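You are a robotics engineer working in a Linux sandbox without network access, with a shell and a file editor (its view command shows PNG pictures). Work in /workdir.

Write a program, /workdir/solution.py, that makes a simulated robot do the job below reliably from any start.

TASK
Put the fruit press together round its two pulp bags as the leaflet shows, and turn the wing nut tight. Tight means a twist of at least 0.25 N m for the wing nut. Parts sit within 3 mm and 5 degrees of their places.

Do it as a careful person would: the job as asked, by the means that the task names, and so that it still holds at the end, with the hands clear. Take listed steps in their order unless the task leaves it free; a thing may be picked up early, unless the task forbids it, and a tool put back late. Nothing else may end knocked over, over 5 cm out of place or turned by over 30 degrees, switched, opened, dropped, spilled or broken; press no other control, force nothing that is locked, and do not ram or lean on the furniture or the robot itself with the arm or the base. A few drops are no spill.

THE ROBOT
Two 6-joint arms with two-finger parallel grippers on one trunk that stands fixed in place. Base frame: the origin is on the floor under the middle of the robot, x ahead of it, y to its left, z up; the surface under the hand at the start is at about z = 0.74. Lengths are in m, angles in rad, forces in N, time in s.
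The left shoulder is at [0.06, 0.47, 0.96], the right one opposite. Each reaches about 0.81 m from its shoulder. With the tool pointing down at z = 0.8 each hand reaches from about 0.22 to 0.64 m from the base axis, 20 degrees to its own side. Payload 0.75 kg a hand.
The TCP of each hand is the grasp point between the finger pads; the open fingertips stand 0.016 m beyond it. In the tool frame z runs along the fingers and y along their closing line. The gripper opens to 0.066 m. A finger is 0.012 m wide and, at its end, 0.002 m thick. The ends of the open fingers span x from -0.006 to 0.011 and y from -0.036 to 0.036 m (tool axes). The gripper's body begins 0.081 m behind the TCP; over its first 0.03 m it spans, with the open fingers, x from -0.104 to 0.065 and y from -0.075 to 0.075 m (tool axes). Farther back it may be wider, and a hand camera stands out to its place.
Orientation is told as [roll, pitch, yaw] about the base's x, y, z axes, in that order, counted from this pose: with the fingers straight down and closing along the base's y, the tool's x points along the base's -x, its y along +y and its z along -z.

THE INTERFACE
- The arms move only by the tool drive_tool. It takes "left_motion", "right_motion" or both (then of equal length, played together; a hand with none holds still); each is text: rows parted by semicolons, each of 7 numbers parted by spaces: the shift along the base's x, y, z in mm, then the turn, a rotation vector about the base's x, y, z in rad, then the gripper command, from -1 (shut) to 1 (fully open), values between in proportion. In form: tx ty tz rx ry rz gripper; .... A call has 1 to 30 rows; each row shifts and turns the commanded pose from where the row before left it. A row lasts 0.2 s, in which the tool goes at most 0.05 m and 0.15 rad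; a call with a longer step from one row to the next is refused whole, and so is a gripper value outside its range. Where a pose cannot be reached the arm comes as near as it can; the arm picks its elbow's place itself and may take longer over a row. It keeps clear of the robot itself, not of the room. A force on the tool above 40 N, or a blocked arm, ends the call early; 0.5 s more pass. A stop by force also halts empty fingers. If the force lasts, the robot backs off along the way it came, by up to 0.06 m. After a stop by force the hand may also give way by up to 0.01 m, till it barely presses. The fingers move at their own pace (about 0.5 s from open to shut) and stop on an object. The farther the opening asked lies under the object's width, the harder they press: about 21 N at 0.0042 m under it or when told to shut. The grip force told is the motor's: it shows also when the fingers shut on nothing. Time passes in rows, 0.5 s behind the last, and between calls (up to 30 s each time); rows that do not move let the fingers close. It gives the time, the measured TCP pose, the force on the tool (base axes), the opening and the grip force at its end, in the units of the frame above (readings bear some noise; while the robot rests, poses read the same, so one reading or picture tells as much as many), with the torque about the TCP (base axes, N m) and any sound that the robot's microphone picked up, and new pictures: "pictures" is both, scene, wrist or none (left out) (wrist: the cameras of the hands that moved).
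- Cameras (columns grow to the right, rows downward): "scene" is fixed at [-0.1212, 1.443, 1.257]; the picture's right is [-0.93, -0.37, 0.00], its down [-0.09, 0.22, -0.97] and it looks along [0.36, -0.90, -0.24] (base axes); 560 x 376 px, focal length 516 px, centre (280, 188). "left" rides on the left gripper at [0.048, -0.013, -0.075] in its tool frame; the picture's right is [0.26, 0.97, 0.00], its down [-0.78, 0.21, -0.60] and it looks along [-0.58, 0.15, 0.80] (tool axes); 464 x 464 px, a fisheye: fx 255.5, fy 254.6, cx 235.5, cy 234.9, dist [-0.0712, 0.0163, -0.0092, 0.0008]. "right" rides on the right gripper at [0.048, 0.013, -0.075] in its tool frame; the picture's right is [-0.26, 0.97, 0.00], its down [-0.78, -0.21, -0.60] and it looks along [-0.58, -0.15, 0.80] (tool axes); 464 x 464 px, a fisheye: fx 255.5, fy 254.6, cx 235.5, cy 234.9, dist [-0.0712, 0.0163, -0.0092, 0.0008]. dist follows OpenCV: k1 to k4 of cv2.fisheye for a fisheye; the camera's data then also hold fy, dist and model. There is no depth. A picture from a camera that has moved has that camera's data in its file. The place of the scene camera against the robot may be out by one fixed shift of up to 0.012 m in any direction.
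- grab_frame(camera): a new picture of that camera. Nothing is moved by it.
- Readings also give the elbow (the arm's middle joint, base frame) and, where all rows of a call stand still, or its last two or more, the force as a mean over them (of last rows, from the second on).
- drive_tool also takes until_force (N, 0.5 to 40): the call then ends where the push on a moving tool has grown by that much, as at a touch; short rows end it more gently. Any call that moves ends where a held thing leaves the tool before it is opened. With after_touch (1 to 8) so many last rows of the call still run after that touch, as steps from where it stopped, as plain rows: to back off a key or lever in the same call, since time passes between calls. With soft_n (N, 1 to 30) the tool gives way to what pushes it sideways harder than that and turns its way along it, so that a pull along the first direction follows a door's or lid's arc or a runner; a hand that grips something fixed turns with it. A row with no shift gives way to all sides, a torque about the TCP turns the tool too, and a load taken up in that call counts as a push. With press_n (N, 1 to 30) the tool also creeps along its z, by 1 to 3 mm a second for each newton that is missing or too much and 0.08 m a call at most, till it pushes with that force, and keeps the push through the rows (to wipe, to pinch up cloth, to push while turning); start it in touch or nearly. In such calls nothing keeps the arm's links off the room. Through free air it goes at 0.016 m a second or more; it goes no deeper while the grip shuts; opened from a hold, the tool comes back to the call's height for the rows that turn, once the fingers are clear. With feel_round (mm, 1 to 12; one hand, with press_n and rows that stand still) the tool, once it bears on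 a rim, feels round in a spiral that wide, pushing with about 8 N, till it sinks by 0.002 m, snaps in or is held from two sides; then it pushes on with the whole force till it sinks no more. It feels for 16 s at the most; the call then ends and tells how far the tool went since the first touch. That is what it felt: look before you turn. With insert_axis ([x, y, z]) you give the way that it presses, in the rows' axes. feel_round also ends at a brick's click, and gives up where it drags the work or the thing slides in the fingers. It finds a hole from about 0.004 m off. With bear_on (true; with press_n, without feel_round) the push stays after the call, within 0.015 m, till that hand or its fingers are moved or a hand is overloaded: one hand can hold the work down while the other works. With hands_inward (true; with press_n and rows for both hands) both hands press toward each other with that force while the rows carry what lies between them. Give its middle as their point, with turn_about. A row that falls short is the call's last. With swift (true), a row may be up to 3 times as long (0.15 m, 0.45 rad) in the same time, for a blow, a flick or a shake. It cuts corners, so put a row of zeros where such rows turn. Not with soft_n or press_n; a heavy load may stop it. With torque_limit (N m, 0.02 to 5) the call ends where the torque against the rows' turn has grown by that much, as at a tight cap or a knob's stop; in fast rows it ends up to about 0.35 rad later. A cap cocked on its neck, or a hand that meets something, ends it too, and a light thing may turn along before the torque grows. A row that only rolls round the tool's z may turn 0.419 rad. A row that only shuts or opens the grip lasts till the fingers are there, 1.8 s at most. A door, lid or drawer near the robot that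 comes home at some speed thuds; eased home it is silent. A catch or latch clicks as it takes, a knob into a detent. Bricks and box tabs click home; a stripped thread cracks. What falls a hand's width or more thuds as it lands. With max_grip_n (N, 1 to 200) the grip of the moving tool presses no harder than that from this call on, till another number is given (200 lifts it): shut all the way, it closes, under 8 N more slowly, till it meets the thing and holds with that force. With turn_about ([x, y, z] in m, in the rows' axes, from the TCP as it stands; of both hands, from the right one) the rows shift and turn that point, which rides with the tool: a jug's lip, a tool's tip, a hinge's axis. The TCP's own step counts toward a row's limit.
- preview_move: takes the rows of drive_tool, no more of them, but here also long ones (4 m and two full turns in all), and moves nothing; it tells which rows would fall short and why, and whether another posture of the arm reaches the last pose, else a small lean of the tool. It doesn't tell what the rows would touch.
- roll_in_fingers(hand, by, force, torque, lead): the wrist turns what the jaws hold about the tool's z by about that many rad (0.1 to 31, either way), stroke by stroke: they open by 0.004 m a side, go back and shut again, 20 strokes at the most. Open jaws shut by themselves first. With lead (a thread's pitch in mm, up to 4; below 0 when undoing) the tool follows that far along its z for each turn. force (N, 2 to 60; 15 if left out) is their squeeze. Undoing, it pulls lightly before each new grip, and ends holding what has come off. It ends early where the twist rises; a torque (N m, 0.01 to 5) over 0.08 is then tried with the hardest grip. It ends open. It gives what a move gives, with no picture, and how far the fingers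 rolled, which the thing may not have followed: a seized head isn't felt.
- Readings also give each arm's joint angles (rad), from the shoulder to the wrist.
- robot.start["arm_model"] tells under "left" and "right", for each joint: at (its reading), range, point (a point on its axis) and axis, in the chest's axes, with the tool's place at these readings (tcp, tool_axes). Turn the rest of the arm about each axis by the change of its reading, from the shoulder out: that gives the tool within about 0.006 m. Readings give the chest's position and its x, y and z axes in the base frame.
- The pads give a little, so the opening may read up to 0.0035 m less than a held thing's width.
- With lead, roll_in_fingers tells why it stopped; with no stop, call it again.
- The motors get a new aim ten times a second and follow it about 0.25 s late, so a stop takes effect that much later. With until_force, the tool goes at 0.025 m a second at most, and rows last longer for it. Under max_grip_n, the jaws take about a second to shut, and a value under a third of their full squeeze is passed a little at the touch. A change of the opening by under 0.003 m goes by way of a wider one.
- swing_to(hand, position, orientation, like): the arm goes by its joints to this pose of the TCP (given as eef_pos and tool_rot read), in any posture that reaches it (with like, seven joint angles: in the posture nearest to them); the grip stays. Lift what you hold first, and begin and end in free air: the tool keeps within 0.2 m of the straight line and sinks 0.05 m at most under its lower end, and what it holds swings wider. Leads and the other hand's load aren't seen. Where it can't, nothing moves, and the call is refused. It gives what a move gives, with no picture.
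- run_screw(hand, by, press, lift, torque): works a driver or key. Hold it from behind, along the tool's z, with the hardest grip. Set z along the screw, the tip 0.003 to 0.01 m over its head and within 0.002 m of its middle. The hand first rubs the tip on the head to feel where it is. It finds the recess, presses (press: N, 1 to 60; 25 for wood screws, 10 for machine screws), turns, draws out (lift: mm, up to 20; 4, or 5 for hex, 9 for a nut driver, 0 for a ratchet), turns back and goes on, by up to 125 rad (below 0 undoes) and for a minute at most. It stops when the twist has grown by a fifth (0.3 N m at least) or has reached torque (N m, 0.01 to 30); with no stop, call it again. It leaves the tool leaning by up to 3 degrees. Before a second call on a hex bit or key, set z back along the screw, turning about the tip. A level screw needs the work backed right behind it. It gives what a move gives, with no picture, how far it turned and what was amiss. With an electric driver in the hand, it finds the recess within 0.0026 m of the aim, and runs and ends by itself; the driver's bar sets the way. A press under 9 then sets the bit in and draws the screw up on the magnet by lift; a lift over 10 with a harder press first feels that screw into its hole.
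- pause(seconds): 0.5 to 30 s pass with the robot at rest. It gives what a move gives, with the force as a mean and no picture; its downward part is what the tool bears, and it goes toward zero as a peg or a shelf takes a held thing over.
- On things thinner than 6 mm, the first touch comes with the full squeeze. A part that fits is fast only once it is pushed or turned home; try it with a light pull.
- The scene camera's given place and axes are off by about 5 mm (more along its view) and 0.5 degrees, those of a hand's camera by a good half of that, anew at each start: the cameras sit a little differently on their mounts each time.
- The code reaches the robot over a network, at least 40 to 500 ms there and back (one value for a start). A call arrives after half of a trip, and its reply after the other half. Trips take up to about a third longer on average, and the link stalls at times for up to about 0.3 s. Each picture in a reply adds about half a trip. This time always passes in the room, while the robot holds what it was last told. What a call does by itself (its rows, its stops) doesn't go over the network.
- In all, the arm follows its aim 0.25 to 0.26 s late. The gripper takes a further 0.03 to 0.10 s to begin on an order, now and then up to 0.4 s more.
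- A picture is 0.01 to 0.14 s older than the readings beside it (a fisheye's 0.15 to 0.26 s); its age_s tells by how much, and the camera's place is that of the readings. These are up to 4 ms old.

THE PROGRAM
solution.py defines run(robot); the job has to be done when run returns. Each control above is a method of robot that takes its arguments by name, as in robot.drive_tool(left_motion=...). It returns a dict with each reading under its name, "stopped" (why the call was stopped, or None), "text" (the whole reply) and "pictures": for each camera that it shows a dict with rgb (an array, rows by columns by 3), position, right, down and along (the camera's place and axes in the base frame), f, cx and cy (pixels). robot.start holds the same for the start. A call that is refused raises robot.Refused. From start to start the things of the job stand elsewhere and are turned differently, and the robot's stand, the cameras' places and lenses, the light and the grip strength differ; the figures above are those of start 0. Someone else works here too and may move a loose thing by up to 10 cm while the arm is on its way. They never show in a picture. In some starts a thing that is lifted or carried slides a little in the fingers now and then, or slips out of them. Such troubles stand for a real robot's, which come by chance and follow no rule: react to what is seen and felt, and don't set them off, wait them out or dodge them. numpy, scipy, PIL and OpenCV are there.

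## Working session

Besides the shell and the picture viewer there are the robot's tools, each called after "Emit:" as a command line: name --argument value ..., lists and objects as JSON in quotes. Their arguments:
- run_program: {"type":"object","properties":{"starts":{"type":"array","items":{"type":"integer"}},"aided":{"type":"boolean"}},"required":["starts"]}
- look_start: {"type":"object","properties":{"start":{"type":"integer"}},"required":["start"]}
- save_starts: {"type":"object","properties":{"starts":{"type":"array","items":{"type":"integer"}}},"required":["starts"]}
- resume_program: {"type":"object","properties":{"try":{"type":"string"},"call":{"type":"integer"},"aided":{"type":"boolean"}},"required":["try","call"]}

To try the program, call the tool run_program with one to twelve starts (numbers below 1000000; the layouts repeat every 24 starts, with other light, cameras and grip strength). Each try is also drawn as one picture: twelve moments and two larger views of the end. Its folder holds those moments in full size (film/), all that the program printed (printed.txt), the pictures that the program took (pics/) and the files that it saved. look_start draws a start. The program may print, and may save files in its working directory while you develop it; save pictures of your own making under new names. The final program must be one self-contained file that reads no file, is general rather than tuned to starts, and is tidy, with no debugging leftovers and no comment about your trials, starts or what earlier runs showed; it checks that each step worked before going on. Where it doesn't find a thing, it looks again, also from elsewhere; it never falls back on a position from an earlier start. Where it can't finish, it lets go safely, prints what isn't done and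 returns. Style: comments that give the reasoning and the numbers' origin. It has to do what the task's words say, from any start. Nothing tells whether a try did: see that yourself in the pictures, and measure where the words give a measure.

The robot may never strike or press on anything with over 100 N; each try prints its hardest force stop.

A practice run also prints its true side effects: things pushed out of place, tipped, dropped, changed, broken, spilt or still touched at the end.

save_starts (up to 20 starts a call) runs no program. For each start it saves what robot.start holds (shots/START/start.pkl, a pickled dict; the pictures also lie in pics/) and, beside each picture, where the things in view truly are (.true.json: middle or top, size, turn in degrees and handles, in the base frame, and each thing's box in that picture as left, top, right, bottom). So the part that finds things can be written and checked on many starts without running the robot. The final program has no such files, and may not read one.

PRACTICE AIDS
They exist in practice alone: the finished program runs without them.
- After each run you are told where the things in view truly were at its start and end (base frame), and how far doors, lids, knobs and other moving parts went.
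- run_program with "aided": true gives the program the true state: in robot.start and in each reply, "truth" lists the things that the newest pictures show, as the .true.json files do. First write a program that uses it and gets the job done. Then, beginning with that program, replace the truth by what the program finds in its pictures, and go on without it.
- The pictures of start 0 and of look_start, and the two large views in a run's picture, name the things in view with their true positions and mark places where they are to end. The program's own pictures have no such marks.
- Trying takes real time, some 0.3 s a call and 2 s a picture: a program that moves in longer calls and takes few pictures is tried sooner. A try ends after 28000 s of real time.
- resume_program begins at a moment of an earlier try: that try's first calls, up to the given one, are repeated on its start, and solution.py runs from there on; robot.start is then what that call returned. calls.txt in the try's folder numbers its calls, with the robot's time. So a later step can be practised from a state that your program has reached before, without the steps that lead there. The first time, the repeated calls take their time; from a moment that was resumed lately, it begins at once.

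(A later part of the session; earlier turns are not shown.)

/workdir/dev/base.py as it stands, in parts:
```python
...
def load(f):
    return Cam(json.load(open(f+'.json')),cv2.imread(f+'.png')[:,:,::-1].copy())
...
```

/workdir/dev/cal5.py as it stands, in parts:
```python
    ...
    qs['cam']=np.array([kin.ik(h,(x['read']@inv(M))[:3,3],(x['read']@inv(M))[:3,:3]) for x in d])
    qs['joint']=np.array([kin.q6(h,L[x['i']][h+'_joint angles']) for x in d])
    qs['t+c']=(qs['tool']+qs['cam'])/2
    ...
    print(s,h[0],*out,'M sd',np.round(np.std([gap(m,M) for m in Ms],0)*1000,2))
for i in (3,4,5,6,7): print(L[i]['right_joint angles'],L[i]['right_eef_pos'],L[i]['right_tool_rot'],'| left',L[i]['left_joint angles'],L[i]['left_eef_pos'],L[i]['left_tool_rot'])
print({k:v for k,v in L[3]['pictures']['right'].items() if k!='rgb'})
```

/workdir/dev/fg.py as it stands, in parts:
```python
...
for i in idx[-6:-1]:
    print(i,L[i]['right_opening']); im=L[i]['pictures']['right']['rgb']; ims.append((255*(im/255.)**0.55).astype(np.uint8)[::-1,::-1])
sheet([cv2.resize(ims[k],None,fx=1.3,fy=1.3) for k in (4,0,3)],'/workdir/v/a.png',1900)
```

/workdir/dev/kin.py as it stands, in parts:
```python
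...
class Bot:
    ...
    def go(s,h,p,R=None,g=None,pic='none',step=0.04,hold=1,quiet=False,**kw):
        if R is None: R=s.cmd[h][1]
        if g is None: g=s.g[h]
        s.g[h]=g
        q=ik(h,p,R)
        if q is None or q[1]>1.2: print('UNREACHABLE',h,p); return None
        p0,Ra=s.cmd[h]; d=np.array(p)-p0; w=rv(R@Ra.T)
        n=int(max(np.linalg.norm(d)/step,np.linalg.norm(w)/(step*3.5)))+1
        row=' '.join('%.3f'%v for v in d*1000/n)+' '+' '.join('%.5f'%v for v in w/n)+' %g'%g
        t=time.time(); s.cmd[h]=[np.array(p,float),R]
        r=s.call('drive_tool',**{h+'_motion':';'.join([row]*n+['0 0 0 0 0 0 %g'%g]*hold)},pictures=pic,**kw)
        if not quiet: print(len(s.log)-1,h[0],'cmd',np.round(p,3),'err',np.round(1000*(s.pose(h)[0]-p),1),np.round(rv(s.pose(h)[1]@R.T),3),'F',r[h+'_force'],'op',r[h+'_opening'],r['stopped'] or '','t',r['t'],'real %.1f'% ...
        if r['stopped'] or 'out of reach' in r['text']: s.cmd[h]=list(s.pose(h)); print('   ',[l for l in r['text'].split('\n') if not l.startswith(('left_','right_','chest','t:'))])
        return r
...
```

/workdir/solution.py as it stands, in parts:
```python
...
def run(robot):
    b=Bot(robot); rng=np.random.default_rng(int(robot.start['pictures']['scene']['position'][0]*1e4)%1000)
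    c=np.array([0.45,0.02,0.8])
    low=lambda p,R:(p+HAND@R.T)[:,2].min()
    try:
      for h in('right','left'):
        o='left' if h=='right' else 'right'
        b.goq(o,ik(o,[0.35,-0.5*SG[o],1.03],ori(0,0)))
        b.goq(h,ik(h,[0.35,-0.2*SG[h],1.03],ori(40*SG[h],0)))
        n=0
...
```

View /workdir/v/a.png

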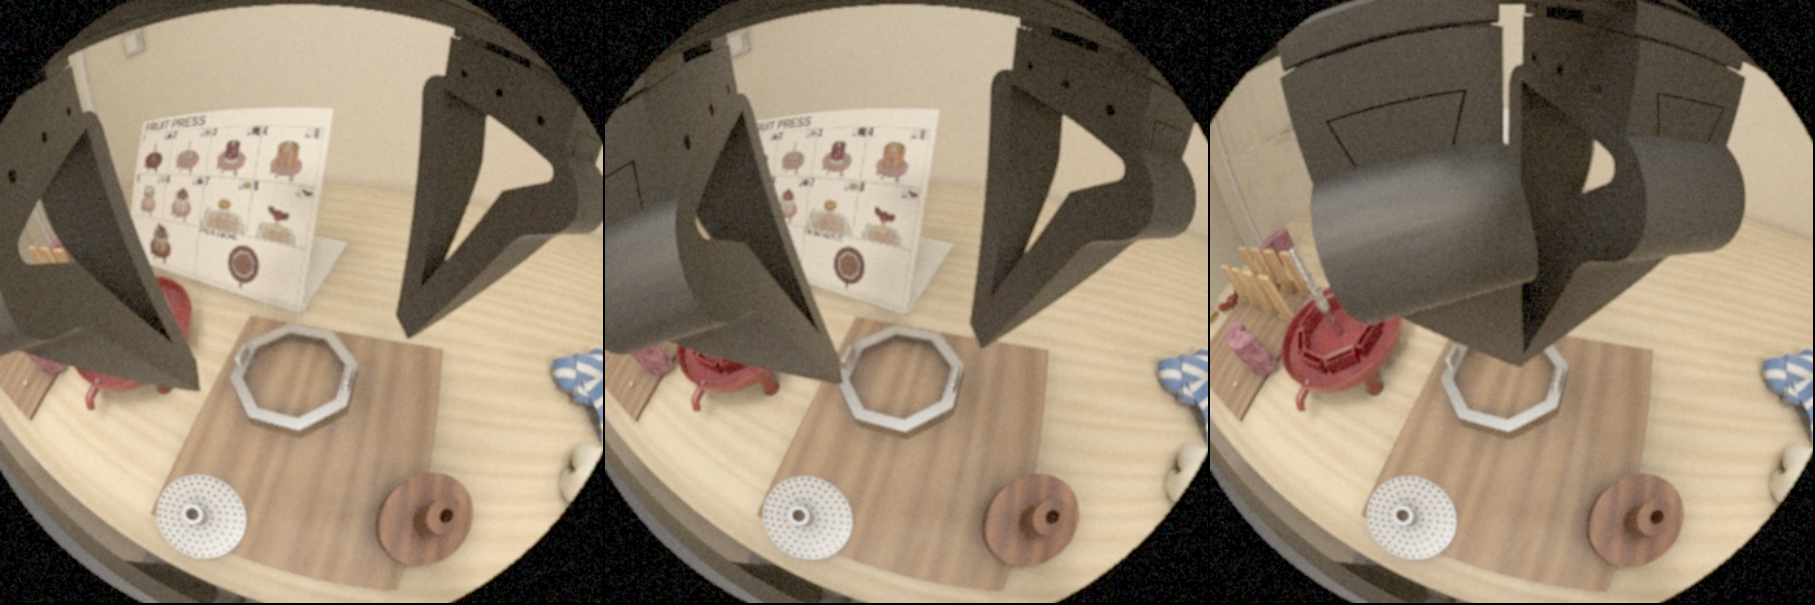

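```bash
cd /workdir; cat > src/00_head.py <<'E'
"""Puts the fruit press together as its leaflet shows and turns the wing nut tight."""
import itertools
import math

import cv2
import numpy as np
from numpy.linalg import norm
from scipy import ndimage
from scipy.spatial.transform import Rotation


class Trouble(Exception):
    """A step did not work out; whoever catches this looks again and tries anew."""


E
cat > src/10_geometry.py <<'E'
# ---------------------------------------------------------------- geometry
# Poses are 4 x 4 matrices. Most helpers also take whole stacks of them.
DEG = np.pi / 180
UP = np.array([0.0, 0.0, 1.0])


def rot(w):
    return Rotation.from_rotvec(w).as_matrix()


def rotvec(R):
    return Rotation.from_matrix(R).as_rotvec()


def about(axis, angle):
    angle = np.asarray(angle, float)
    i, j = (axis + 1) % 3, (axis + 2) % 3
    R = np.zeros(angle.shape + (3, 3))
    R[..., axis, axis] = 1
    R[..., i, i] = R[..., j, j] = np.cos(angle)
    R[..., j, i] = np.sin(angle)
    R[..., i, j] = -R[..., j, i]
    return R


def rx(angle):
    return about(0, angle)


def ry(angle):
    return about(1, angle)


def rz(angle):
    return about(2, angle)


def pose(p=(0, 0, 0), R=np.eye(3)):
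    p = np.asarray(p, float)
    T = np.zeros(np.broadcast_shapes(p.shape[:-1], R.shape[:-2]) + (4, 4))
    T[..., :3, :3], T[..., :3, 3], T[..., 3, 3] = R, p, 1
    return T


def inv(T):
    R = T[..., :3, :3].swapaxes(-1, -2)
    return pose(-(R @ T[..., :3, 3:])[..., 0], R)


def apply(T, points):
    """Points (n x 3, or a single one) carried by each of the poses T."""
    points = np.asarray(points, float)
    if points.ndim == 1:
        return T[..., :3, :3] @ points + T[..., :3, 3]
    return points @ T[..., :3, :3].swapaxes(-1, -2) + T[..., None, :3, 3]


def shifted(T, d):
    return pose(T[..., :3, 3] + d, T[..., :3, :3])


def nudged(T, x):
    """T shifted by x[:3] and turned by x[3:] about its own origin, both in the outer axes."""
    return pose(T[..., :3, 3] + x[..., :3], rot(x[..., 3:]) @ T[..., :3, :3])


def gap(A, B):
    """The nudge that takes B to A."""
    turn = A[..., :3, :3] @ B[..., :3, :3].swapaxes(-1, -2)
    return np.concatenate([A[..., :3, 3] - B[..., :3, 3], rotvec(turn)], -1)


def unit(v):
    v = np.asarray(v, float)
    return v / (norm(v, axis=-1, keepdims=True) + 1e-12)


def wrap(angle, period=2 * np.pi):
    return (angle + period / 2) % period - period / 2


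def heading(angle):
    return rz(angle)[..., 0]


def yaw_of(T):
    return np.arctan2(T[..., 1, 0] - T[..., 0, 1], T[..., 0, 0] + T[..., 1, 1])


def tilt_of(T):
    return np.arccos(np.clip(T[..., 2, 2], -1, 1))


def grid(*axes):
    """Every combination of the given values, one a row."""
    return np.stack(np.meshgrid(*axes, indexing="ij"), -1).reshape(-1, len(axes))


def spread(*sigmas):
    return np.diag(np.square(np.hstack(sigmas)))


E
cat > src/20_arm.py <<'E'
# ---------------------------------------------------------------- arms
# Link lengths and joint ranges as robot.start["arm_model"] tells them. The joints are waist,
# shoulder, elbow, forearm roll, wrist pitch and hand roll. The ranges are cut short of a
# stretched elbow and a straight wrist, where drive_tool cannot follow.
UPPER_ARM, ELBOW_OFFSET, FOREARM, HAND = 0.3, 0.05955, 0.3, 0.1998
LOWEST = np.array([-1.9, -1.2, 0.42, -2.2, 0.25, -2.9])
HIGHEST = np.array([1.9, 1.17, 2.75, 2.2, 2.1, 2.9])
DOWN = np.diag([-1.0, 1.0, -1.0])  # the tool's axes at roll = pitch = yaw = 0
FLANGE = ry(np.pi / 2)  # the tool's axes in those of the last link
FULL_OPENING = 0.066


class Arm:
    """One arm. Its methods take true joint angles: the readings plus the calibrated offsets."""

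    def __init__(self, robot, side):
        self.robot, self.side = robot, side
        self.sign = 1 if side == "left" else -1
        self.shoulder = np.array([0.06, 0.47 * self.sign, 0.96])
        self.offset = np.zeros(6)
        self.take(robot.start)
        self.aim = None  # the commanded joint angles, once they are known
        self.grip = FULL_OPENING
        # A joint at rest lies within sag +- play of its aim, and moves only at that band's edge.
        # These are typical values; each move corrects them.
        self.sag = np.array([0, 0.020, 0.009, 0, 0.002, 0])
        self.play = np.array([0.0035, 0.011, 0.0075, 0.002, 0.003, 0.001])
        self.way = np.ones(6)
        picture = robot.start["pictures"][side]
        axes = np.array([picture["right"], picture["down"], picture["along"]]).T
        self.told_mount = inv(self.fk(self.read)) @ pose(picture["position"], rot(rotvec(axes)))
        self.mount = self.told_mount

    def links(self, q):
        """The tool's pose, a point on each joint's axis, and the axes."""
        q = np.moveaxis(q, -1, 0)
        waist = rz(q[0])
        upper = waist @ ry(q[1])
        fore = upper @ ry(q[2] - np.pi / 2)
        rolled = fore @ rx(q[3])
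        hand = rolled @ ry(q[4]) @ rx(q[5])
        elbow = self.shoulder + upper @ [ELBOW_OFFSET, 0, UPPER_ARM]
        wrist = elbow + FOREARM * fore[..., 0]
        base = self.shoulder + 0 * elbow
        axes = [waist[..., 2], waist[..., 1], waist[..., 1], fore[..., 0], rolled[..., 1], hand[..., 0]]
        return (pose(wrist + HAND * hand[..., 0], hand @ FLANGE),
                np.stack([base, base, elbow, wrist, wrist, wrist], -2), np.stack(axes, -2))

    def fk(self, q):
        return self.links(q)[0]

    def ik(self, T):
        """Joint angles with the elbow up; NaN where the pose is out of reach."""
        x, y, z = np.moveaxis(T[..., :3, 3] - HAND * T[..., :3, 2] - self.shoulder, -1, 0)
        upper, kink = math.hypot(UPPER_ARM, ELBOW_OFFSET), math.atan2(ELBOW_OFFSET, UPPER_ARM)
        far = np.sqrt(x * x + y * y + z * z)
        with np.errstate(invalid="ignore"):
            rise = np.arccos((upper ** 2 + far ** 2 - FOREARM ** 2) / (2 * upper * far))
            elbow = np.arccos((far ** 2 - upper ** 2 - FOREARM ** 2) / (2 * upper * FOREARM)) + kink
        waist, shoulder = np.arctan2(y, x), np.arctan2(np.hypot(x, y), z) - rise - kink
        M = (rz(waist) @ ry(shoulder + elbow - np.pi / 2)).swapaxes(-1, -2) @ T[..., :3, :3] @ FLANGE.T
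        return np.stack([waist, shoulder, elbow, np.arctan2(M[..., 1, 0], -M[..., 2, 0]),
                         np.arccos(np.clip(M[..., 0, 0], -1, 1)),
                         np.arctan2(M[..., 0, 1], M[..., 0, 2])], -1)

    @staticmethod
    def slack(q):
        """How far the nearest joint is from the end of its range; below 0 if out of reach."""
        return np.nan_to_num(np.minimum(q - LOWEST, HIGHEST - q).min(-1), nan=-1.0)

    @property
    def q(self):
        return self.read + self.offset

    @property
    def tool(self):
        return self.fk(self.q)

    def take(self, reply):
        """Notes a reply's readings. The pose is read more finely than the joint angles are."""
        turn = Rotation.from_euler("xyz", reply[self.side + "_tool_rot"]).as_matrix()
        self.read = self.ik(pose(reply[self.side + "_eef_pos"], turn @ DOWN))
        self.opening = reply[self.side + "_opening"]
        self.reply = reply

    def sync(self):
        """Rows only add to the command, so swing_to sets it to a known pose, in free air."""
        aim = np.clip(self.read - self.sag, LOWEST - 0.1, HIGHEST + 0.03)
        T = self.fk(aim)
        self.take(self.robot.swing_to(
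            hand=self.side, position=T[:3, 3].tolist(), like=list(self.reply[self.side + "_joint angles"]),
            orientation=Rotation.from_matrix(T[:3, :3] @ DOWN).as_euler("xyz").tolist()))
        self.aim = aim

    def drive(self, aims, pace=1.0, rest=0, **options):
        """Moves the command straight, in the joints, through the aims; pace 1 is the top speed."""
        if self.aim is None:
            self.aim = self.read - self.sag
        steps = [np.zeros((0, 6))]
        for aim in aims:
            for count in itertools.count(1):
                T = self.fk(np.linspace(self.aim, aim, count + 1))
                rows = gap(T[1:], T[:-1])
                if (norm(rows[:, :3], axis=1).max() < 0.048 * pace
                        and norm(rows[:, 3:], axis=1).max() < 0.145 * pace
                        and np.abs(aim - self.aim).max() < 0.2 * count):
                    break
            steps.append(rows)
            self.aim = aim
        steps = np.vstack(steps + [np.zeros((rest, 6))]) * [1000, 1000, 1000, 1, 1, 1]
        jaws = 2 * self.grip / FULL_OPENING - 1
        rows = [" ".join("%.6f" % v for v in (*step, jaws)) for step in steps]
        for first in range(0, len(rows), 30):
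            motion = {self.side + "_motion": ";".join(rows[first:first + 30])}
            self.take(self.robot.drive_tool(**motion, **options))
            if self.reply["stopped"] or "out of reach" in self.reply["text"]:
                self.aim, self.lost = None, True
                raise Trouble("the %s arm was stopped: %s" % (self.side, self.reply["stopped"] or "out of reach"))

    def move(self, path, pace=1.0, rest=0, ease=0.0, **options):
        """Follows true joint angles, leading each joint by its friction, and learns that friction."""
        before, lag = self.read, None if self.aim is None else self.read - self.aim
        aims, last, way, aim = [], self.read, self.way.copy(), self.aim
        for q in path:
            step = q - self.offset - last
            moves = np.abs(step) > ease
            way = np.where(moves, np.sign(step), way)
            wanted = q - self.offset - self.sag + way * self.play
            aim = wanted if aim is None else np.where(moves, wanted, aim)
            aims.append(aim)
            last = np.where(moves, q - self.offset, last)
        self.drive(aims, pace, rest, **options)
        moved, edge = self.read - before, self.read - self.aim
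        went = (np.abs(moved) > 0.001) & ((moved * way > 0) | (len(path) > 1))
        stuck = ~went & ((last - self.read) * way > 0.001)
        self.sag = np.where(went, edge + way * self.play, self.sag)
        self.sag = np.where(stuck, edge + way * self.play, self.sag)
        self.way = way

    def settle(self, q, tries=4):
        for _ in range(tries):
            if np.abs(q - self.q).max() < 0.0012:
                return
            self.move([q], pace=0.25, ease=0.001)

    def set_grip(self, opening, **options):
        self.grip = min(opening, FULL_OPENING)
        self.drive([], rest=1, **options)


E
cat > dev/build.py <<'E'
"""build.py [extra.py ...]: concatenates src/*.py (and dev extras) into solution.py"""
import sys,glob
s=''.join(open(f).read() for f in sorted(glob.glob('/workdir/src/*.py')))
for f in sys.argv[1:]: s+='\n'+open(f).read()
open('/workdir/solution.py','w').write(s.rstrip()+'\n'); compile(s,'solution.py','exec'); print(s.count('\n'),'lines')
E
cat > dev/rec.py <<'E'
import pickle, time
class Rec:
    def __init__(s,robot):
        s.r=robot; s.start=robot.start; s.Refused=robot.Refused; s.f=open('log.pkl','wb'); s.n=0; pickle.dump(('start',{},robot.start),s.f)
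    def __getattr__(s,name):
        def call(**kw):
            r=getattr(s.r,name)(**kw); s.n+=1; pickle.dump((name,kw,r),s.f); s.f.flush(); return r
        return call
E
cat > dev/x1.py <<'E'
def run(robot):
    np.set_printoptions(suppress=True,linewidth=200)
    robot=Rec(robot); out=open('out.txt','w'); P=lambda *a:print(*a,file=out,flush=True)
    a=Arm(robot,'right'); rng=np.random.default_rng(1)
    a.sync(); P('sync',np.round((a.read-a.aim)*1000,1))
    for k,(p,az,tilt) in enumerate((((.36,-.06,.98),50,0),((.45,-.1,1.0),40,35),((.35,-.35,.97),0,10))):
        T=pose(p,rz(az*DEG)@ry(-tilt*DEG)@DOWN); q=a.ik(T)
        a.move([q]); P('far',np.round((a.q-q)*1000,1),'edge',np.round((a.read-a.aim)*1000,1),a.way)
        for n in range(9):
            if n: T=shifted(T,rng.normal(size=3)*[.002,.002,0]*(n%3==1)+[0,0,-.004 if n<8 else .02]); q=a.ik(T)
            for i in range(4):
                d=q-a.q
                if np.abs(d).max()<.0012: break
                a.move([q],pace=.25,ease=.001)
                P(k,n,i,'ask',np.round(d*1000,1),'err',np.round((a.q-q)*1000,1),'edge',np.round((a.read-a.aim)*1000,1),'mm',np.round(gap(a.tool,T)[:3]*1000,1))
            if n%4==0:
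                a.drive([],rest=8); P('   wait','err',np.round((a.q-q)*1000,1))
    r=robot.grab_frame(camera='right'); P(list(r.keys()))
E
python dev/build.py dev/rec.py dev/x1.py
```

```text
295 lines
```

Emit:
run_program --starts '[2,7]'

```text
start 2: the program ran to its end; ended at 124 s after 122 calls; force stops 0; side effects: none; picture: runs/008_start2/film.png
truly, at the start (base frame, m): press pan middle [0.45, 0.02, 0.84], turned -90.0 degrees; drain screen middle [0.277, -0.183, 0.761], turned -133.0 degrees; pulp bag middle [0.623, 0.427, 0.78], turned 0.0 degrees; pulp bag middle [0.365, 0.196, 0.79], turned 84.0 degrees; stave middle [0.54, 0.418, 0.805], turned -90.0 degrees; stave middle [0.54, 0.346, 0.805], turned -90.0 degrees; stave middle [0.54, 0.274, 0.805], turned -90.0 degrees; stave middle [0.54, 0.202, 0.805], turned -90.0 degrees; stave middle [0.475, 0.418, 0.805], turned -90.0 degrees; stave middle [0.475, 0.346, 0.805], turned -90.0 degrees; stave middle [0.475, 0.274, 0.805], turned -90.0 degrees; stave middle [0.475, 0.202, 0.805], turned -90.0 degrees; basket hoop middle [0.48, -0.225, 0.77], turned -90.0 degrees; pressing plate middle [0.337, -0.416, 0.774], turned 10.0 degrees; thrust washer middle [0.393, 0.544, 0.743], turned -178.0 degrees; wing nut middle [0.455, 0.484, 0.758], turned -8.0 degrees
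truly, at the end (base frame, m): press pan middle [0.45, 0.02, 0.84], turned -90.0 degrees; drain screen middle [0.277, -0.183, 0.761], turned -133.0 degrees; pulp bag middle [0.623, 0.427, 0.78], turned 0.0 degrees; pulp bag middle [0.365, 0.196, 0.79], turned 84.0 degrees; stave middle [0.54, 0.418, 0.805], turned -90.0 degrees; stave middle [0.54, 0.346, 0.805], turned -90.0 degrees; stave middle [0.54, 0.274, 0.805], turned -90.0 degrees; stave middle [0.54, 0.202, 0.805], turned -90.0 degrees; stave middle [0.475, 0.418, 0.805], turned -90.0 degrees; stave middle [0.475, 0.346, 0.805], turned -90.0 degrees; stave middle [0.475, 0.274, 0.805], turned -90.0 degrees; stave middle [0.475, 0.202, 0.805], turned -90.0 degrees; basket hoop middle [0.48, -0.225, 0.77], turned -90.0 degrees; pressing plate middle [0.337, -0.416, 0.774], turned 10.0 degrees; thrust washer middle [0.393, 0.544, 0.743], turned -178.0 degrees; wing nut middle [0.455, 0.484, 0.758], turned -8.0 degrees

start 7: the program ran to its end; ended at 124 s after 122 calls; force stops 0; side effects: none; picture: runs/008_start7/film.png
truly, at the start (base frame, m): press pan middle [0.475, -0.023, 0.84], turned -93.0 degrees; drain screen middle [0.335, -0.228, 0.761], turned -78.0 degrees; pulp bag middle [0.327, 0.38, 0.79], turned -157.0 degrees; pulp bag middle [0.668, 0.405, 0.78], turned 87.0 degrees; stave middle [0.59, 0.368, 0.805], turned -90.0 degrees; stave middle [0.59, 0.296, 0.805], turned -90.0 degrees; stave middle [0.59, 0.224, 0.805], turned -90.0 degrees; stave middle [0.59, 0.152, 0.805], turned -90.0 degrees; stave middle [0.525, 0.368, 0.805], turned -90.0 degrees; stave middle [0.525, 0.296, 0.805], turned -90.0 degrees; stave middle [0.525, 0.224, 0.805], turned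 -90.0 degrees; stave middle [0.525, 0.152, 0.805], turned -90.0 degrees; basket hoop middle [0.542, -0.265, 0.77], turned -178.0 degrees; pressing plate middle [0.452, -0.441, 0.775], turned 55.0 degrees; thrust washer middle [0.27, -0.105, 0.743], turned -97.0 degrees; wing nut middle [0.46, 0.445, 0.758], turned -162.0 degrees
truly, at the end (base frame, m): press pan middle [0.475, -0.023, 0.84], turned -93.0 degrees; drain screen middle [0.335, -0.228, 0.761], turned -78.0 degrees; pulp bag middle [0.327, 0.38, 0.79], turned -157.0 degrees; pulp bag middle [0.668, 0.405, 0.78], turned 87.0 degrees; stave middle [0.59, 0.368, 0.805], turned -90.0 degrees; stave middle [0.59, 0.296, 0.805], turned -90.0 degrees; stave middle [0.59, 0.224, 0.805], turned -90.0 degrees; stave middle [0.59, 0.152, 0.805], turned -90.0 degrees; stave middle [0.525, 0.368, 0.805], turned -90.0 degrees; stave middle [0.525, 0.296, 0.805], turned -90.0 degrees; stave middle [0.525, 0.224, 0.805], turned -90.0 degrees; stave middle [0.525, 0.152, 0.805], turned -90.0 degrees; basket hoop middle [0.542, -0.265, 0.77], turned -178.0 degrees; pressing plate middle [0.452, -0.441, 0.775], turned 55.0 degrees; thrust washer middle [0.27, -0.105, 0.743], turned -97.0 degrees; wing nut middle [0.46, 0.445, 0.758], turned -162.0 degrees
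```

```bash
cd /workdir; head -62 runs/008_start2/out.txt | sed 's/  */ /g'; tail -1 runs/008_start2/out.txt
```

```text
sync [ 0.3 21.8 6.1 -1.9 0.5 0.2]
far [ 2.5 4. -1.4 -2. -2.4 9.2] edge [ 6. 35. 0.1 -4. 2.6 10.2] [-1. -1. 1. 1. -1. -1.]
0 0 0 ask [-2.5 -4. 1.4 2. 2.4 -9.2] err [ -3.5 -2.2 6.1 5.5 4.8 -10.9] edge [ 2.5 32.8 6.1 1.5 1.4 -0.7] mm [-0.8 -2.2 -0.7]
0 0 1 ask [ 3.5 2.2 -6.1 -5.5 -4.8 10.9] err [-3.2 0.6 -9.4 -2.5 1.9 -1.5] edge [-7.6 11.4 11.7 3. 9.3 -4.1] mm [2.6 0. 2.5]
0 0 2 ask [ 3.2 -0.6 9.4 2.5 -1.9 1.5] err [ 3.6 1.7 6.1 -2.1 -9.7 0.3] edge [-4.1 12.5 2.8 -3.1 -0.3 -3.8] mm [-0.7 1.4 -2.7]
0 0 3 ask [-3.6 -1.7 -6.1 2.1 9.7 -0.3] err [-0.5 -2.3 3.9 2.5 5.2 -0.9] edge [ 2.4 32.2 21.7 -0.6 -1.1 -5. ] mm [-1.3 -1.4 0. ]
 wait err [-1.2 -2.1 0.6 3.3 6.3 0.5]
0 1 0 ask [ 2. 10.1 -0.7 -3.3 -14.1 0.3] err [ 0.8 -6.6 -3.7 -3.6 -12.5 2.6] edge [-3.8 3.7 13.9 -0.2 -7.7 -0.8] mm [2.1 2.4 4.5]
0 1 1 ask [-0.8 6.6 3.7 3.6 12.5 -2.6] err [ 1. 6.9 -0.6 3.3 12.5 2.6] edge [-3.6 10.6 -1.7 -0.9 -1.1 3.9] mm [-2.3 -1.1 -3.3]
0 1 2 ask [ -1. -6.9 0.6 -3.3 -12.5 -2.6] err [ 1.4 6. -0.4 -3.5 1.7 0.1] edge [ 4.6 38.5 -1.5 -0.4 6.6 4. ] mm [-0.1 -0.1 -2.9]
0 1 3 ask [-1.4 -6. 0.4 3.5 -1.7 -0.1] err [-1.6 -2. 1.2 4.8 -2.4 -3.1] edge [ 3. 36.5 0.1 0.4 4.2 0.8] mm [0. 0.3 0.7]
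0 2 0 ask [ 1.6 2.6 11.3 -4.8 -10.6 3.1] err [-1.9 -3. 1.5 -0.4 -5.4 -4.3] edge [-6. 11.5 1.6 3.9 -1.2 -5.4] mm [ 1.3 -0. 1.1]
0 2 1 ask [ 1.9 3. -1.5 0.4 5.4 4.3] err [-1.2 -3.8 3.4 -1.8 3.5 -1.4] edge [-7.1 7.7 20. 2.6 -3.8 -6.9] mm [-0.1 -1.7 0.9]
0 2 2 ask [ 1.2 3.8 -3.4 1.8 -3.5 1.4] err [ 0.5 4.3 -9.4 2.2 7.9 0.1] edge [-6.7 12. 10.6 0.8 10.1 -6.8] mm [-0.3 0.8 0.6]
0 2 3 ask [-0.5 -4.3 9.4 -2.2 -7.9 -0.1] err [ 1.6 -0.4 6.7 -5.2 -8.9 3.5] edge [-5.6 33.6 2.3 -0.4 1.2 -3.4] mm [ 0.4 0.2 -1.8]
0 3 0 ask [-1.6 1.1 5.4 5.2 -3.9 -3.5] err [ 1.6 -2.5 0.3 6.8 -0.3 2.9] edge [3. 9.1 2.6 2.4 0.9 1.5] mm [-1.8 1.3 1.2]
0 3 1 ask [-1.6 2.5 -0.3 -6.8 0.3 -2.9] err [ 2.3 -2. 0.8 -7.1 -0.3 4.4] edge [ 5.4 7.1 3.1 -0.7 0.9 5.9] mm [ 0.1 -0.2 0.8]
0 3 2 ask [-2.3 2. -0.8 7.1 0.3 -4.4] err [ 0.8 1.1 2.8 2.1 -2. 2.4] edge [ 6.2 8.2 5. -2.6 -0.8 8.3] mm [-0.8 0.4 -1.4]
0 3 3 ask [-0.8 -1.1 -2.8 -2.1 2. -2.4] err [ -0.5 1.3 -12.2 -2.8 14.1 1.3] edge [ 4.9 31.4 7.9 -1.4 7.3 9.6] mm [ 0.5 -0.6 3. ]
0 4 0 ask [ -0.4 1.3 21.1 2.8 -25.6 -2.2] err [ 0.4 0.9 2.8 1.8 -7.8 -5.1] edge [ 4.9 10.4 -4.3 -3.6 5.5 4.5] mm [ 0.1 1.1 -1.3]
0 4 1 ask [-0.4 -0.9 -2.8 -1.8 7.8 5.1] err [ 0.4 1.2 5.4 2.4 0.3 -5.1] edge [ 4.9 10.6 16.1 2.8 -0.2 -2.6] mm [-1.3 -0.6 -2.2]
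0 4 2 ask [-0.4 -1.2 -5.4 -2.4 -0.3 5.1] err [ 1.4 3.4 0.2 -5.7 0.8 0.4] edge [ 5.9 35.8 16.3 -2.9 0.2 -2.2] mm [ 0.2 -0.4 -1.8]
0 4 3 ask [-1.4 -3.4 -0.2 5.7 -0.8 -0.4] err [ 1.4 3.2 -6.7 3.3 7.3 2.8] edge [ 7.3 38.9 9.3 -3.6 6.8 0.2] mm [-1.1 0.8 0.4]
 wait err [ 0.2 0.9 -6.6 4.8 2.3 1.6]
0 5 0 ask [ -0.2 0.2 18. -4.8 -14.9 -1.6] err [-1.5 -3.9 1.8 4.4 -7.1 1.8] edge [ 4.4 32.9 -3.9 4.7 5.7 4.1] mm [0.5 0.9 1.5]
0 5 1 ask [ 1.5 3.9 -1.8 -4.4 7.1 -1.8] err [-1.5 -2.7 1.3 -2.3 -3.4 0.4] edge [-4. 8.2 12.4 2.4 -3.8 4.4] mm [ 1.2 -0.4 1. ]
0 5 2 ask [ 1.5 2.7 -1.3 2.3 3.4 -0.4] err [ 1. 0.5 4.2 -0.7 0.4 0.7] edge [-3.1 8.7 16.5 -2.3 -3.4 4.7] mm [-0.9 -0.6 -1.5]
0 5 3 ask [-1. -0.5 -4.2 0.7 -0.4 -0.7] err [ 1.7 4.7 -2.7 -1.4 7.1 1.5] edge [-2.3 13. 13.8 -3. 3.3 5.6] mm [-1. -0.3 -1.6]
0 6 0 ask [ -1.7 -3.4 13.8 1.4 -19.5 -1.5] err [ 0.6 2.7 -4.3 2.9 -0.6 0. ] edge [ 4.5 37.7 -5.5 0.6 8.7 4.5] mm [-0.1 1.4 -0.1]
0 6 1 ask [-0.6 -2.7 4.3 -2.9 0.6 -0. ] err [ -0.3 -3.3 9. -2.5 -12.6 -2.4] edge [ 3.6 34.4 3.5 2.2 -3.2 2. ] mm [ 0.8 -0. -1. ]
0 6 2 ask [ 0.3 3.3 -9. 2.5 12.6 2.4] err [-0.3 -4.5 6.9 0.2 0.5 -0.7] edge [ 3.6 7.9 25.5 -1.6 -8.7 -0.7] mm [-0.9 -1.4 0.2]
0 6 3 ask [ 0.3 4.5 -6.9 -0.2 -0.5 0.7] err [-0.3 -2.2 -2.3 0. 4.5 0.3] edge [ 3.6 5.7 23.1 -1.8 -4.8 0.3] mm [-0.1 -0.4 1.8]
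0 7 0 ask [ 2.2 -1.8 22.5 0. -20.7 1.6] err [ -0.8 3.5 -15. -0.5 4.5 -1.1] edge [-3.3 31.2 -6.8 -2.3 5.7 -1.8] mm [1.9 1.7 2.7]
0 7 1 ask [ 0.8 -3.5 15. 0.5 -4.5 1.1] err [-0.5 2.4 0.2 -0. -2.6 -0.9] edge [-3. 33.7 -6.6 -1.8 3.1 -2.6] mm [ 0.5 0.2 -1.3]
0 7 2 ask [ 0.5 -2.4 -0.2 0. 2.6 0.9] err [-0.1 1.1 5.8 -1.3 3.2 -0.3] edge [-2.6 34.8 -1. -3.2 0.3 -2.1] mm [-0.9 -1.8 -2.3]
0 7 3 ask [ 0.1 -1.1 -5.8 1.3 -3.2 0.3] err [-0.4 1.9 1.7 1.9 -5.8 -0.9] edge [-2.8 36.8 15.7 -1.3 0.5 -2.7] mm [ 0.3 0.7 -1.5]
0 8 0 ask [ 0.4 -7.8 -58.6 -1.9 68.5 0.9] err [-0.1 -0.7 0.6 -4.6 5.5 1.7] edge [-2.6 36. 16.3 -1.9 -0. -0.1] mm [ 0.1 -1.6 0.2]
0 8 1 ask [ 0.1 0.7 -0.6 4.6 -5.5 -1.7] err [ 0.4 -2.9 0.9 3.6 -3.3 2. ] edge [-2. 33.9 16.5 -2.3 2.7 3.9] mm [-0.5 0.9 1.2]
0 8 2 ask [-0.4 2.9 -0.9 -3.6 3.3 -2. ] err [ 1. -3.5 0.9 -2.3 -2.3 0.8] edge [-1.4 8.4 16.6 -0.6 -5.6 4.6] mm [0.1 0.2 1.5]
0 8 3 ask [-1. 3.5 -0.9 2.3 2.3 -0.8] err [ 0.7 -3. 0.4 1.7 -2.5 0.3] edge [ 4.4 5.5 16. -3. -8.1 4.1] mm [-0.3 0.7 1.4]
 wait err [ 0.4 -1.3 -1.5 1.8 -0.4 -0.1]
far [-1.2 5.1 -5. -1.7 15.9 -6.2] edge [ 2.6 32.5 -3.7 -0.7 13.8 -3.6] [-1. -1. 1. -1. -1. 1.]
1 0 0 ask [ 1.2 -5.1 5. 1.7 -15.9 6.2] err [-1.6 -0.4 1. 10.7 -2.6 -2.7] edge [-6. 32.2 -2.6 6.1 11.2 -6.3] mm [-0.3 0.5 0. ]
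1 0 1 ask [ 1.6 0.4 -1. -10.7 2.6 2.7] err [-0.2 -1.7 1. 0.2 -1.4 -3.5] edge [-6.2 30.8 13.3 10.3 3.8 -9.8] mm [ 0. -0.1 0.7]
1 0 2 ask [ 0.2 1.7 -1. -0.2 1.4 3.5] err [ 2.9 -0.4 -2.1 -9. -1.9 5.9] edge [-3.1 8.4 10.2 1.1 1.9 -3.9] mm [0.3 0.9 1.4]
1 0 3 ask [-2.9 0.4 2.1 9. 1.9 -5.9] err [ 2.8 -1.3 8.6 -5.5 -3. 6.9] edge [ 6.8 7.5 3.9 -8.4 -1.1 5. ] mm [-1.7 -0.5 -2.4]
 wait err [ 1.3 -0.1 10.6 2. 0.2 1. ]
1 1 0 ask [ 1.3 -17.6 28.6 -6.1 -21.6 5.2] err [-0.6 2. -6.4 5.5 5.8 -3.1] edge [-0.8 32.4 -2.5 1.1 10.7 -0.2] mm [0.2 0.7 0.8]
1 1 1 ask [ 0.6 -2. 6.4 -5.5 -5.8 3.1] err [-0.4 0.2 1.3 4. -5. -1.6] edge [-0.7 32.6 -1.2 5.1 5.8 -1.8] mm [ 0.1 0.6 -0.1]
1 1 2 ask [ 0.4 -0.2 -1.3 -4. 5. 1.6] err [-0.1 -2.1 1.8 -3.7 5.4 -2.9] edge [-0.4 30.3 15.6 1.4 5.2 -4.8] mm [-0.6 -1.4 -0.2]
1 1 3 ask [ 0.1 2.1 -1.8 3.7 -5.4 2.9] err [-0.2 -1.9 0.7 -3. -5.8 9.5] edge [-0.5 6.4 16.4 -5.6 5.4 4.8] mm [0.8 0.2 1.4]
1 2 0 ask [ 0.2 5.4 8. 2. -6.5 -8.1] err [-0.5 0.6 0.8 10.6 -0.3 -7.6] edge [-0.7 7. 2.2 5. 5.1 -0.8] mm [-0.9 0.7 -0.7]
1 2 1 ask [ 0.5 -0.6 -0.8 -10.6 0.3 7.6] err [-0.3 1. 3. -1. -2.1 -8.2] edge [ -0.5 7.4 4.3 8. 3.3 -11. ] mm [-0.1 -0.4 -1.5]
1 2 2 ask [ 0.3 -1. -3. 1. 2.1 8.2] err [-0.5 1.1 -3.2 -2.8 9.3 1.7] edge [-0.8 30.1 16.1 6.2 6.6 -9.3] mm [ 0. -1. -0.3]
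1 2 3 ask [ 0.5 -1.1 3.2 2.8 -9.3 -1.7] err [-0.6 -0.4 -1.6 -3.6 -2.9 8.1] edge [-0.8 29.7 -0.4 -1.5 9.7 0.8] mm [1.1 0.1 1.2]
1 3 0 ask [ 0.6 4.1 10.1 2.5 -9.3 -6.6] err [ 0.4 -1.7 3.8 0.3 -7.3 2.7] edge [ 0.1 6. 3.3 -1.1 2.3 3.5] mm [-0.1 0.4 0.2]
1 3 1 ask [-0.4 1.7 -3.8 -0.3 7.3 -2.7] err [-0.6 2.6 -2. 2.6 8.2 0. ] edge [-0.9 8.6 16.3 1.2 4.5 3.5] mm [-0.5 -0.6 -1.5]
1 3 2 ask [ 0.6 -2.6 2. -2.6 -8.2 -0. ] err [ 0.1 3. -3. -4.6 4.3 -4.4] edge [-0.2 33.5 -1.7 0.5 14.8 -1. ] mm [ 0.5 -0.3 -0.8]
1 3 3 ask [-0.1 -3. 3. 4.6 -4.3 4.4] err [-0.8 0.7 -1.1 1.2 -3.8 0.1] edge [-1.1 34.3 -2.9 -2.3 10.9 -2.9] mm [0.8 0.5 0.5]
1 4 0 ask [-3.8 15.2 -8.1 2.4 -3.1 -6.5] err [ 1.1 -2.3 6.5 -5.3 -9. 7.8] edge [ 7.2 9.9 18.6 -7.6 2. 7. ] mm [-0.2 -0.1 -0.3]
1 4 1 ask [-1.1 2.3 -6.5 5.3 9. -7.8] err [-4.3 -0.9 1.7 9. -1.6 -8. ] edge [ 2.9 9. 20.4 1.4 -5.6 -1.1] mm [ 0.6 -1. -0.1]
1 4 2 ask [ 4.3 0.9 -1.7 -9. 1.6 8. ] err [-0.3 1.9 -6.2 -1.3 11.3 0.7] edge [-4.4 11.8 14.2 4.1 5.7 -2.4] mm [ 0.1 -0.5 0.2]
['stopped', 'text', 'taken', 'pictures']
```

```bash
cd /workdir; cat > dev/lib.py <<'E'
import glob,pickle,sys,time,json,os
for _f in sorted(glob.glob('/workdir/src/*.py')): exec(compile(open(_f).read(),_f,'exec'))
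np.set_printoptions(suppress=True,linewidth=190,precision=4)
def readlog(d):
    f=open(f'/workdir/runs/{d}/log.pkl','rb'); L=[]
    while True:
        try: L.append(pickle.load(f))
        except Exception: return L
class Dummy:
    def __init__(s,start): s.start=start
def sheet(ims,out='/workdir/v/a.png',W=1800):
    rows=[[]]
    for i in ims:
        if sum(j.shape[1] for j in rows[-1])+i.shape[1]>W and rows[-1]: rows.append([])
        rows[-1].append(i)
    R=[np.hstack([cv2.copyMakeBorder(np.ascontiguousarray(i),0,max(j.shape[0] for j in r)-i.shape[0],0,2,0) for i in r]) for r in rows]
    w=max(r.shape[1] for r in R); cv2.imwrite(out,np.vstack([cv2.copyMakeBorder(r,0,2,0,w-r.shape[1],0) for r in R])[:,:,::-1])
E
cat > dev/t.py <<'E'
exec(open('/workdir/dev/lib.py').read())
L=readlog('008_start2'); a=Arm(Dummy(L[0][2]),'right'); aim=None
for i,(n,kw,r) in enumerate(L[1:26]):
    if n=='swing_to': T=pose(kw['position'],Rotation.from_euler('xyz',kw['orientation']).as_matrix()@DOWN)
    else:
        for row in kw['right_motion'].split(';'): T=nudged(T,np.array(row.split()[:6],float)/[1000,1000,1000,1,1,1])
    a.take(r); qj=np.array(r['right_joint angles'])[[0,1,3,4,5,6]]; aim=a.ik(T)
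    if i==1: q0=aim
    if i>0: print('aim',np.round((aim-q0)*1000),'pose',np.round((a.read-q0)*1000),'joint',np.round((qj-q0)*1000),'|',r['left_eef_pos'],r['left_tool_rot'],r['left_joint angles'][:4])
E
python dev/t.py | sed 's/  */ /g'
```

```text
aim [0. 0. 0. 0. 0. 0.] pose [ 6. 35. 0. -4. 3. 10.] joint [ 5. 36. -1. -4. 4. 8.] | [0.4033, 0.3491, 1.0752] [0.007, 0.019, 0.0] [0.339, 0.03, 0.0, 1.485]
aim [-2. -4. 1. 2. 8. -9.] pose [ 0. 29. 8. 3. 10. -10.] joint [-1. 29. 8. 3. 9. -9.] | [0.4033, 0.3491, 1.0752] [0.007, 0.018, 0.0] [0.339, 0.03, 0.0, 1.485]
aim [ 8. 20. -20. -7. -2. 4.] pose [ 0. 32. -8. -4. 7. -0.] joint [-1. 32. -9. -4. 9. -0.] | [0.4033, 0.3491, 1.0752] [0.007, 0.018, 0.0] [0.339, 0.03, 0.0, 1.485]
aim [11. 20. 5. -1. -4. 5.] pose [ 7. 33. 8. -4. -5. 1.] joint [ 6. 32. 8. -4. -5. 1.] | [0.4033, 0.3491, 1.0752] [0.007, 0.018, 0.0] [0.339, 0.03, 0.0, 1.485]
aim [ 1. -4. -16. 1. 11. 5.] pose [ 3. 29. 5. 0. 10. 0.] joint [ 3. 31. 3. 1. 13. 1.] | [0.4033, 0.3491, 1.0753] [0.007, 0.018, 0.0] [0.339, 0.03, 0.0, 1.485]
aim [ 1. -4. -16. 1. 11. 5.] pose [ 2. 29. 2. 1. 11. 1.] joint [ 1. 31. 1. 1. 13. 1.] | [0.4033, 0.3492, 1.0753] [0.007, 0.018, 0.0] [0.339, 0.03, 0.0, 1.485]
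aim [ 9. 29. -16. -5. -8. 5.] pose [ 5. 32. -2. -6. -15. 4.] joint [ 5. 34. -6. -5. -12. 5.] | [0.4034, 0.3492, 1.0753] [0.007, 0.018, 0.0] [0.339, 0.03, 0.0, 1.485]
aim [ 9. 35. 2. 2. 11. 1.] pose [ 5. 46. 1. 1. 10. 4.] joint [ 5. 46. 1. 1. 11. 5.] | [0.4034, 0.3492, 1.0753] [0.007, 0.018, 0.0] [0.339, 0.03, 0.0, 1.485]
aim [ 1. 6. 2. -5. -8. -2.] pose [ 6. 45. 1. -6. -1. 2.] joint [ 5. 44. 1. -5. -1. 1.] | [0.4034, 0.3492, 1.0754] [0.007, 0.018, 0.0] [0.339, 0.03, 0.0, 1.485]
aim [-0. 0. 2. 2. -9. -2.] pose [ 3. 37. 2. 3. -5. -1.] joint [ 3. 38. 1. 3. -5. -2.] | [0.4034, 0.3492, 1.0754] [0.007, 0.018, 0.0] [0.339, 0.03, 0.0, 1.485]
aim [ 8. 25. 14. -6. -20. 3.] pose [ 2. 36. 15. -2. -21. -2.] joint [ 1. 38. 13. -4. -20. -0.] | [0.4034, 0.3492, 1.0754] [0.007, 0.018, 0.0] [0.339, 0.03, 0.0, 1.485]
aim [10. 28. -3. -6. -9. 7.] pose [ 3. 36. 17. -4. -12. 0.] joint [ 3. 38. 15. -4. -10. -0.] | [0.4034, 0.3492, 1.0754] [0.007, 0.018, 0.0] [0.339, 0.03, 0.0, 1.485]
aim [ 11. 32. -6. -1. -18. 9.] pose [ 5. 44. 4. 0. -8. 2.] joint [ 5. 44. 3. -0. -6. 3.] | [0.4034, 0.3492, 1.0754] [0.007, 0.018, 0.0] [0.339, 0.03, 0.0, 1.485]
aim [ 11. 5. 18. -7. -26. 9.] pose [ 6. 39. 21. -7. -25. 5.] joint [ 6. 39. 20. -7. -24. 5.] | [0.4034, 0.3492, 1.0754] [0.007, 0.018, 0.0] [0.339, 0.03, 0.0, 1.485]
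aim [ 3. 29. 24. 2. -30. 3.] pose [ 6. 38. 26. 5. -29. 5.] joint [ 6. 39. 24. 5. -27. 5.] | [0.4034, 0.3492, 1.0754] [0.007, 0.018, 0.0] [0.339, 0.03, 0.0, 1.485]
aim [ 1. 31. 24. -8. -30. 0.] pose [ 7. 38. 27. -9. -29. 6.] joint [ 6. 39. 26. -9. -27. 5.] | [0.4034, 0.3492, 1.0754] [0.007, 0.018, 0.0] [0.339, 0.03, 0.0, 1.485]
aim [ -1. 33. 24. 3. -30. -4.] pose [ 5. 41. 29. 0. -31. 4.] joint [ 5. 41. 29. -0. -31. 3.] | [0.4034, 0.3492, 1.0754] [0.007, 0.018, 0.0] [0.339, 0.03, 0.0, 1.485]
aim [ -1. 10. 6. -3. -22. -6.] pose [ 4. 41. 14. -5. -15. 3.] joint [ 5. 41. 13. -5. -13. 3.] | [0.4034, 0.3492, 1.0754] [0.007, 0.018, 0.0] [0.339, 0.03, 0.0, 1.485]
aim [ -1. 33. 42. 3. -53. -9.] pose [ 4. 44. 38. -0. -48. -4.] joint [ 5. 43. 38. -0. -48. -4.] | [0.4035, 0.3492, 1.0754] [0.007, 0.018, 0.0] [0.339, 0.03, 0.0, 1.485]
aim [ -1. 33. 24. -2. -40. -2.] pose [ 4. 44. 40. 0. -40. -4.] joint [ 3. 46. 38. -0. -38. -4.] | [0.4035, 0.3492, 1.0754] [0.007, 0.018, 0.0] [0.339, 0.03, 0.0, 1.485]
aim [ -1. 10. 19. -5. -40. 4.] pose [ 5. 46. 35. -8. -39. 1.] joint [ 3. 46. 36. -7. -41. 1.] | [0.4035, 0.3493, 1.0754] [0.007, 0.018, 0.0] [0.339, 0.03, 0.0, 1.485]
aim [ -2. 7. 19. 5. -40. 4.] pose [ 5. 46. 28. 1. -33. 4.] joint [ 3. 44. 29. 1. -33. 3.] | [0.4035, 0.3493, 1.0754] [0.007, 0.018, 0.0] [0.339, 0.03, 0.0, 1.485]
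aim [ -2. 7. 19. 5. -40. 4.] pose [ 4. 44. 28. 3. -38. 3.] joint [ 3. 43. 29. 3. -38. 3.] | [0.4035, 0.3493, 1.0754] [0.007, 0.018, 0.0] [0.339, 0.03, 0.0, 1.485]
aim [ -2. 7. 52. -2. -66. -1.] pose [ 2. 40. 48. 2. -60. 3.] joint [ 1. 41. 47. 3. -57. 1.] | [0.4035, 0.3493, 1.0754] [0.007, 0.018, 0.0] [0.339, 0.03, 0.0, 1.485]
```

```bash
cd /workdir; cat > dev/x1.py <<'E'
def run(robot):
    np.set_printoptions(suppress=True,linewidth=200)
    robot=Rec(robot); D=[]
    a=Arm(robot,'right'); a.sync()
    T=pose((.36,-.06,.98),rz(50*DEG)@DOWN); q=a.ik(T); a.move([q],rest=3); q0=a.aim.copy()
    for j,st,n in((0,.0015,10),(1,.003,14),(2,.003,12),(4,.002,8),(3,.002,8)):
        for s in [1]*n+[-1]*(n+4)+[1]*n:
            a.drive([a.aim+np.eye(6)[j]*st*s]); D.append((j,a.aim-q0,a.read-q0))
    pickle.dump(D,open('D.pkl','wb'))
E
python dev/build.py dev/rec.py dev/x1.py
```

```text
286 lines
```

Emit:
run_program --starts '[2]'

```text
start 2: the program ran to its end; ended at 147 s after 178 calls; force stops 0; side effects: none; picture: runs/009_start2/film.png
truly, at the start (base frame, m): press pan middle [0.45, 0.02, 0.84], turned -90.0 degrees; drain screen middle [0.277, -0.183, 0.761], turned -133.0 degrees; pulp bag middle [0.623, 0.427, 0.78], turned 0.0 degrees; pulp bag middle [0.365, 0.196, 0.79], turned 84.0 degrees; stave middle [0.54, 0.418, 0.805], turned -90.0 degrees; stave middle [0.54, 0.346, 0.805], turned -90.0 degrees; stave middle [0.54, 0.274, 0.805], turned -90.0 degrees; stave middle [0.54, 0.202, 0.805], turned -90.0 degrees; stave middle [0.475, 0.418, 0.805], turned -90.0 degrees; stave middle [0.475, 0.346, 0.805], turned -90.0 degrees; stave middle [0.475, 0.274, 0.805], turned -90.0 degrees; stave middle [0.475, 0.202, 0.805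], turned -90.0 degrees; basket hoop middle [0.48, -0.225, 0.77], turned -90.0 degrees; pressing plate middle [0.337, -0.416, 0.774], turned 10.0 degrees; thrust washer middle [0.393, 0.544, 0.743], turned -178.0 degrees; wing nut middle [0.455, 0.484, 0.758], turned -8.0 degrees
truly, at the end (base frame, m): press pan middle [0.45, 0.02, 0.84], turned -90.0 degrees; drain screen middle [0.277, -0.183, 0.761], turned -133.0 degrees; pulp bag middle [0.623, 0.427, 0.78], turned 0.0 degrees; pulp bag middle [0.365, 0.196, 0.79], turned 84.0 degrees; stave middle [0.54, 0.418, 0.805], turned -90.0 degrees; stave middle [0.54, 0.346, 0.805], turned -90.0 degrees; stave middle [0.54, 0.274, 0.805], turned -90.0 degrees; stave middle [0.54, 0.202, 0.805], turned -90.0 degrees; stave middle [0.475, 0.418, 0.805], turned -90.0 degrees; stave middle [0.475, 0.346, 0.805], turned -90.0 degrees; stave middle [0.475, 0.274, 0.805], turned -90.0 degrees; stave middle [0.475, 0.202, 0.805], turned -90.0 degrees; basket hoop middle [0.48, -0.225, 0.77], turned -90.0 degrees; pressing plate middle [0.337, -0.416, 0.774], turned 10.0 degrees; thrust washer middle [0.393, 0.544, 0.743], turned -178.0 degrees; wing nut middle [0.455, 0.484, 0.758], turned -8.0 degrees
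```

```bash
cd /workdir; cat > dev/t.py <<'E'
exec(open('/workdir/dev/lib.py').read())
D=pickle.load(open('runs/009_start2/D.pkl','rb')); A=np.array([d[1] for d in D])*1000; R=np.array([d[2] for d in D])*1000
im=np.full((1000,1800,3),255,np.uint8)
for j in range(5):
    y0=100+j*200; m=(R[:,j]-A[:,j]).mean()
    for V,c in((A[:,j]+m,(0,0,255)),(R[:,j],(255,0,0))):
        P=np.c_[np.arange(len(V))*10+20,y0-(V-R[:,j].mean())*4].astype(np.int32); cv2.polylines(im,[P],False,c,1,cv2.LINE_AA)
        for p in P: cv2.circle(im,tuple(map(int,p)),2,c,-1)
    cv2.putText(im,'j%d mean edge %.1f; 10mrad=40px'%(j,m),(5,y0-80),0,.5,(0,0,0))
cv2.imwrite('v/a.png',im[:,:,::-1])
E
python dev/t.py
```

```text
(no output)
```

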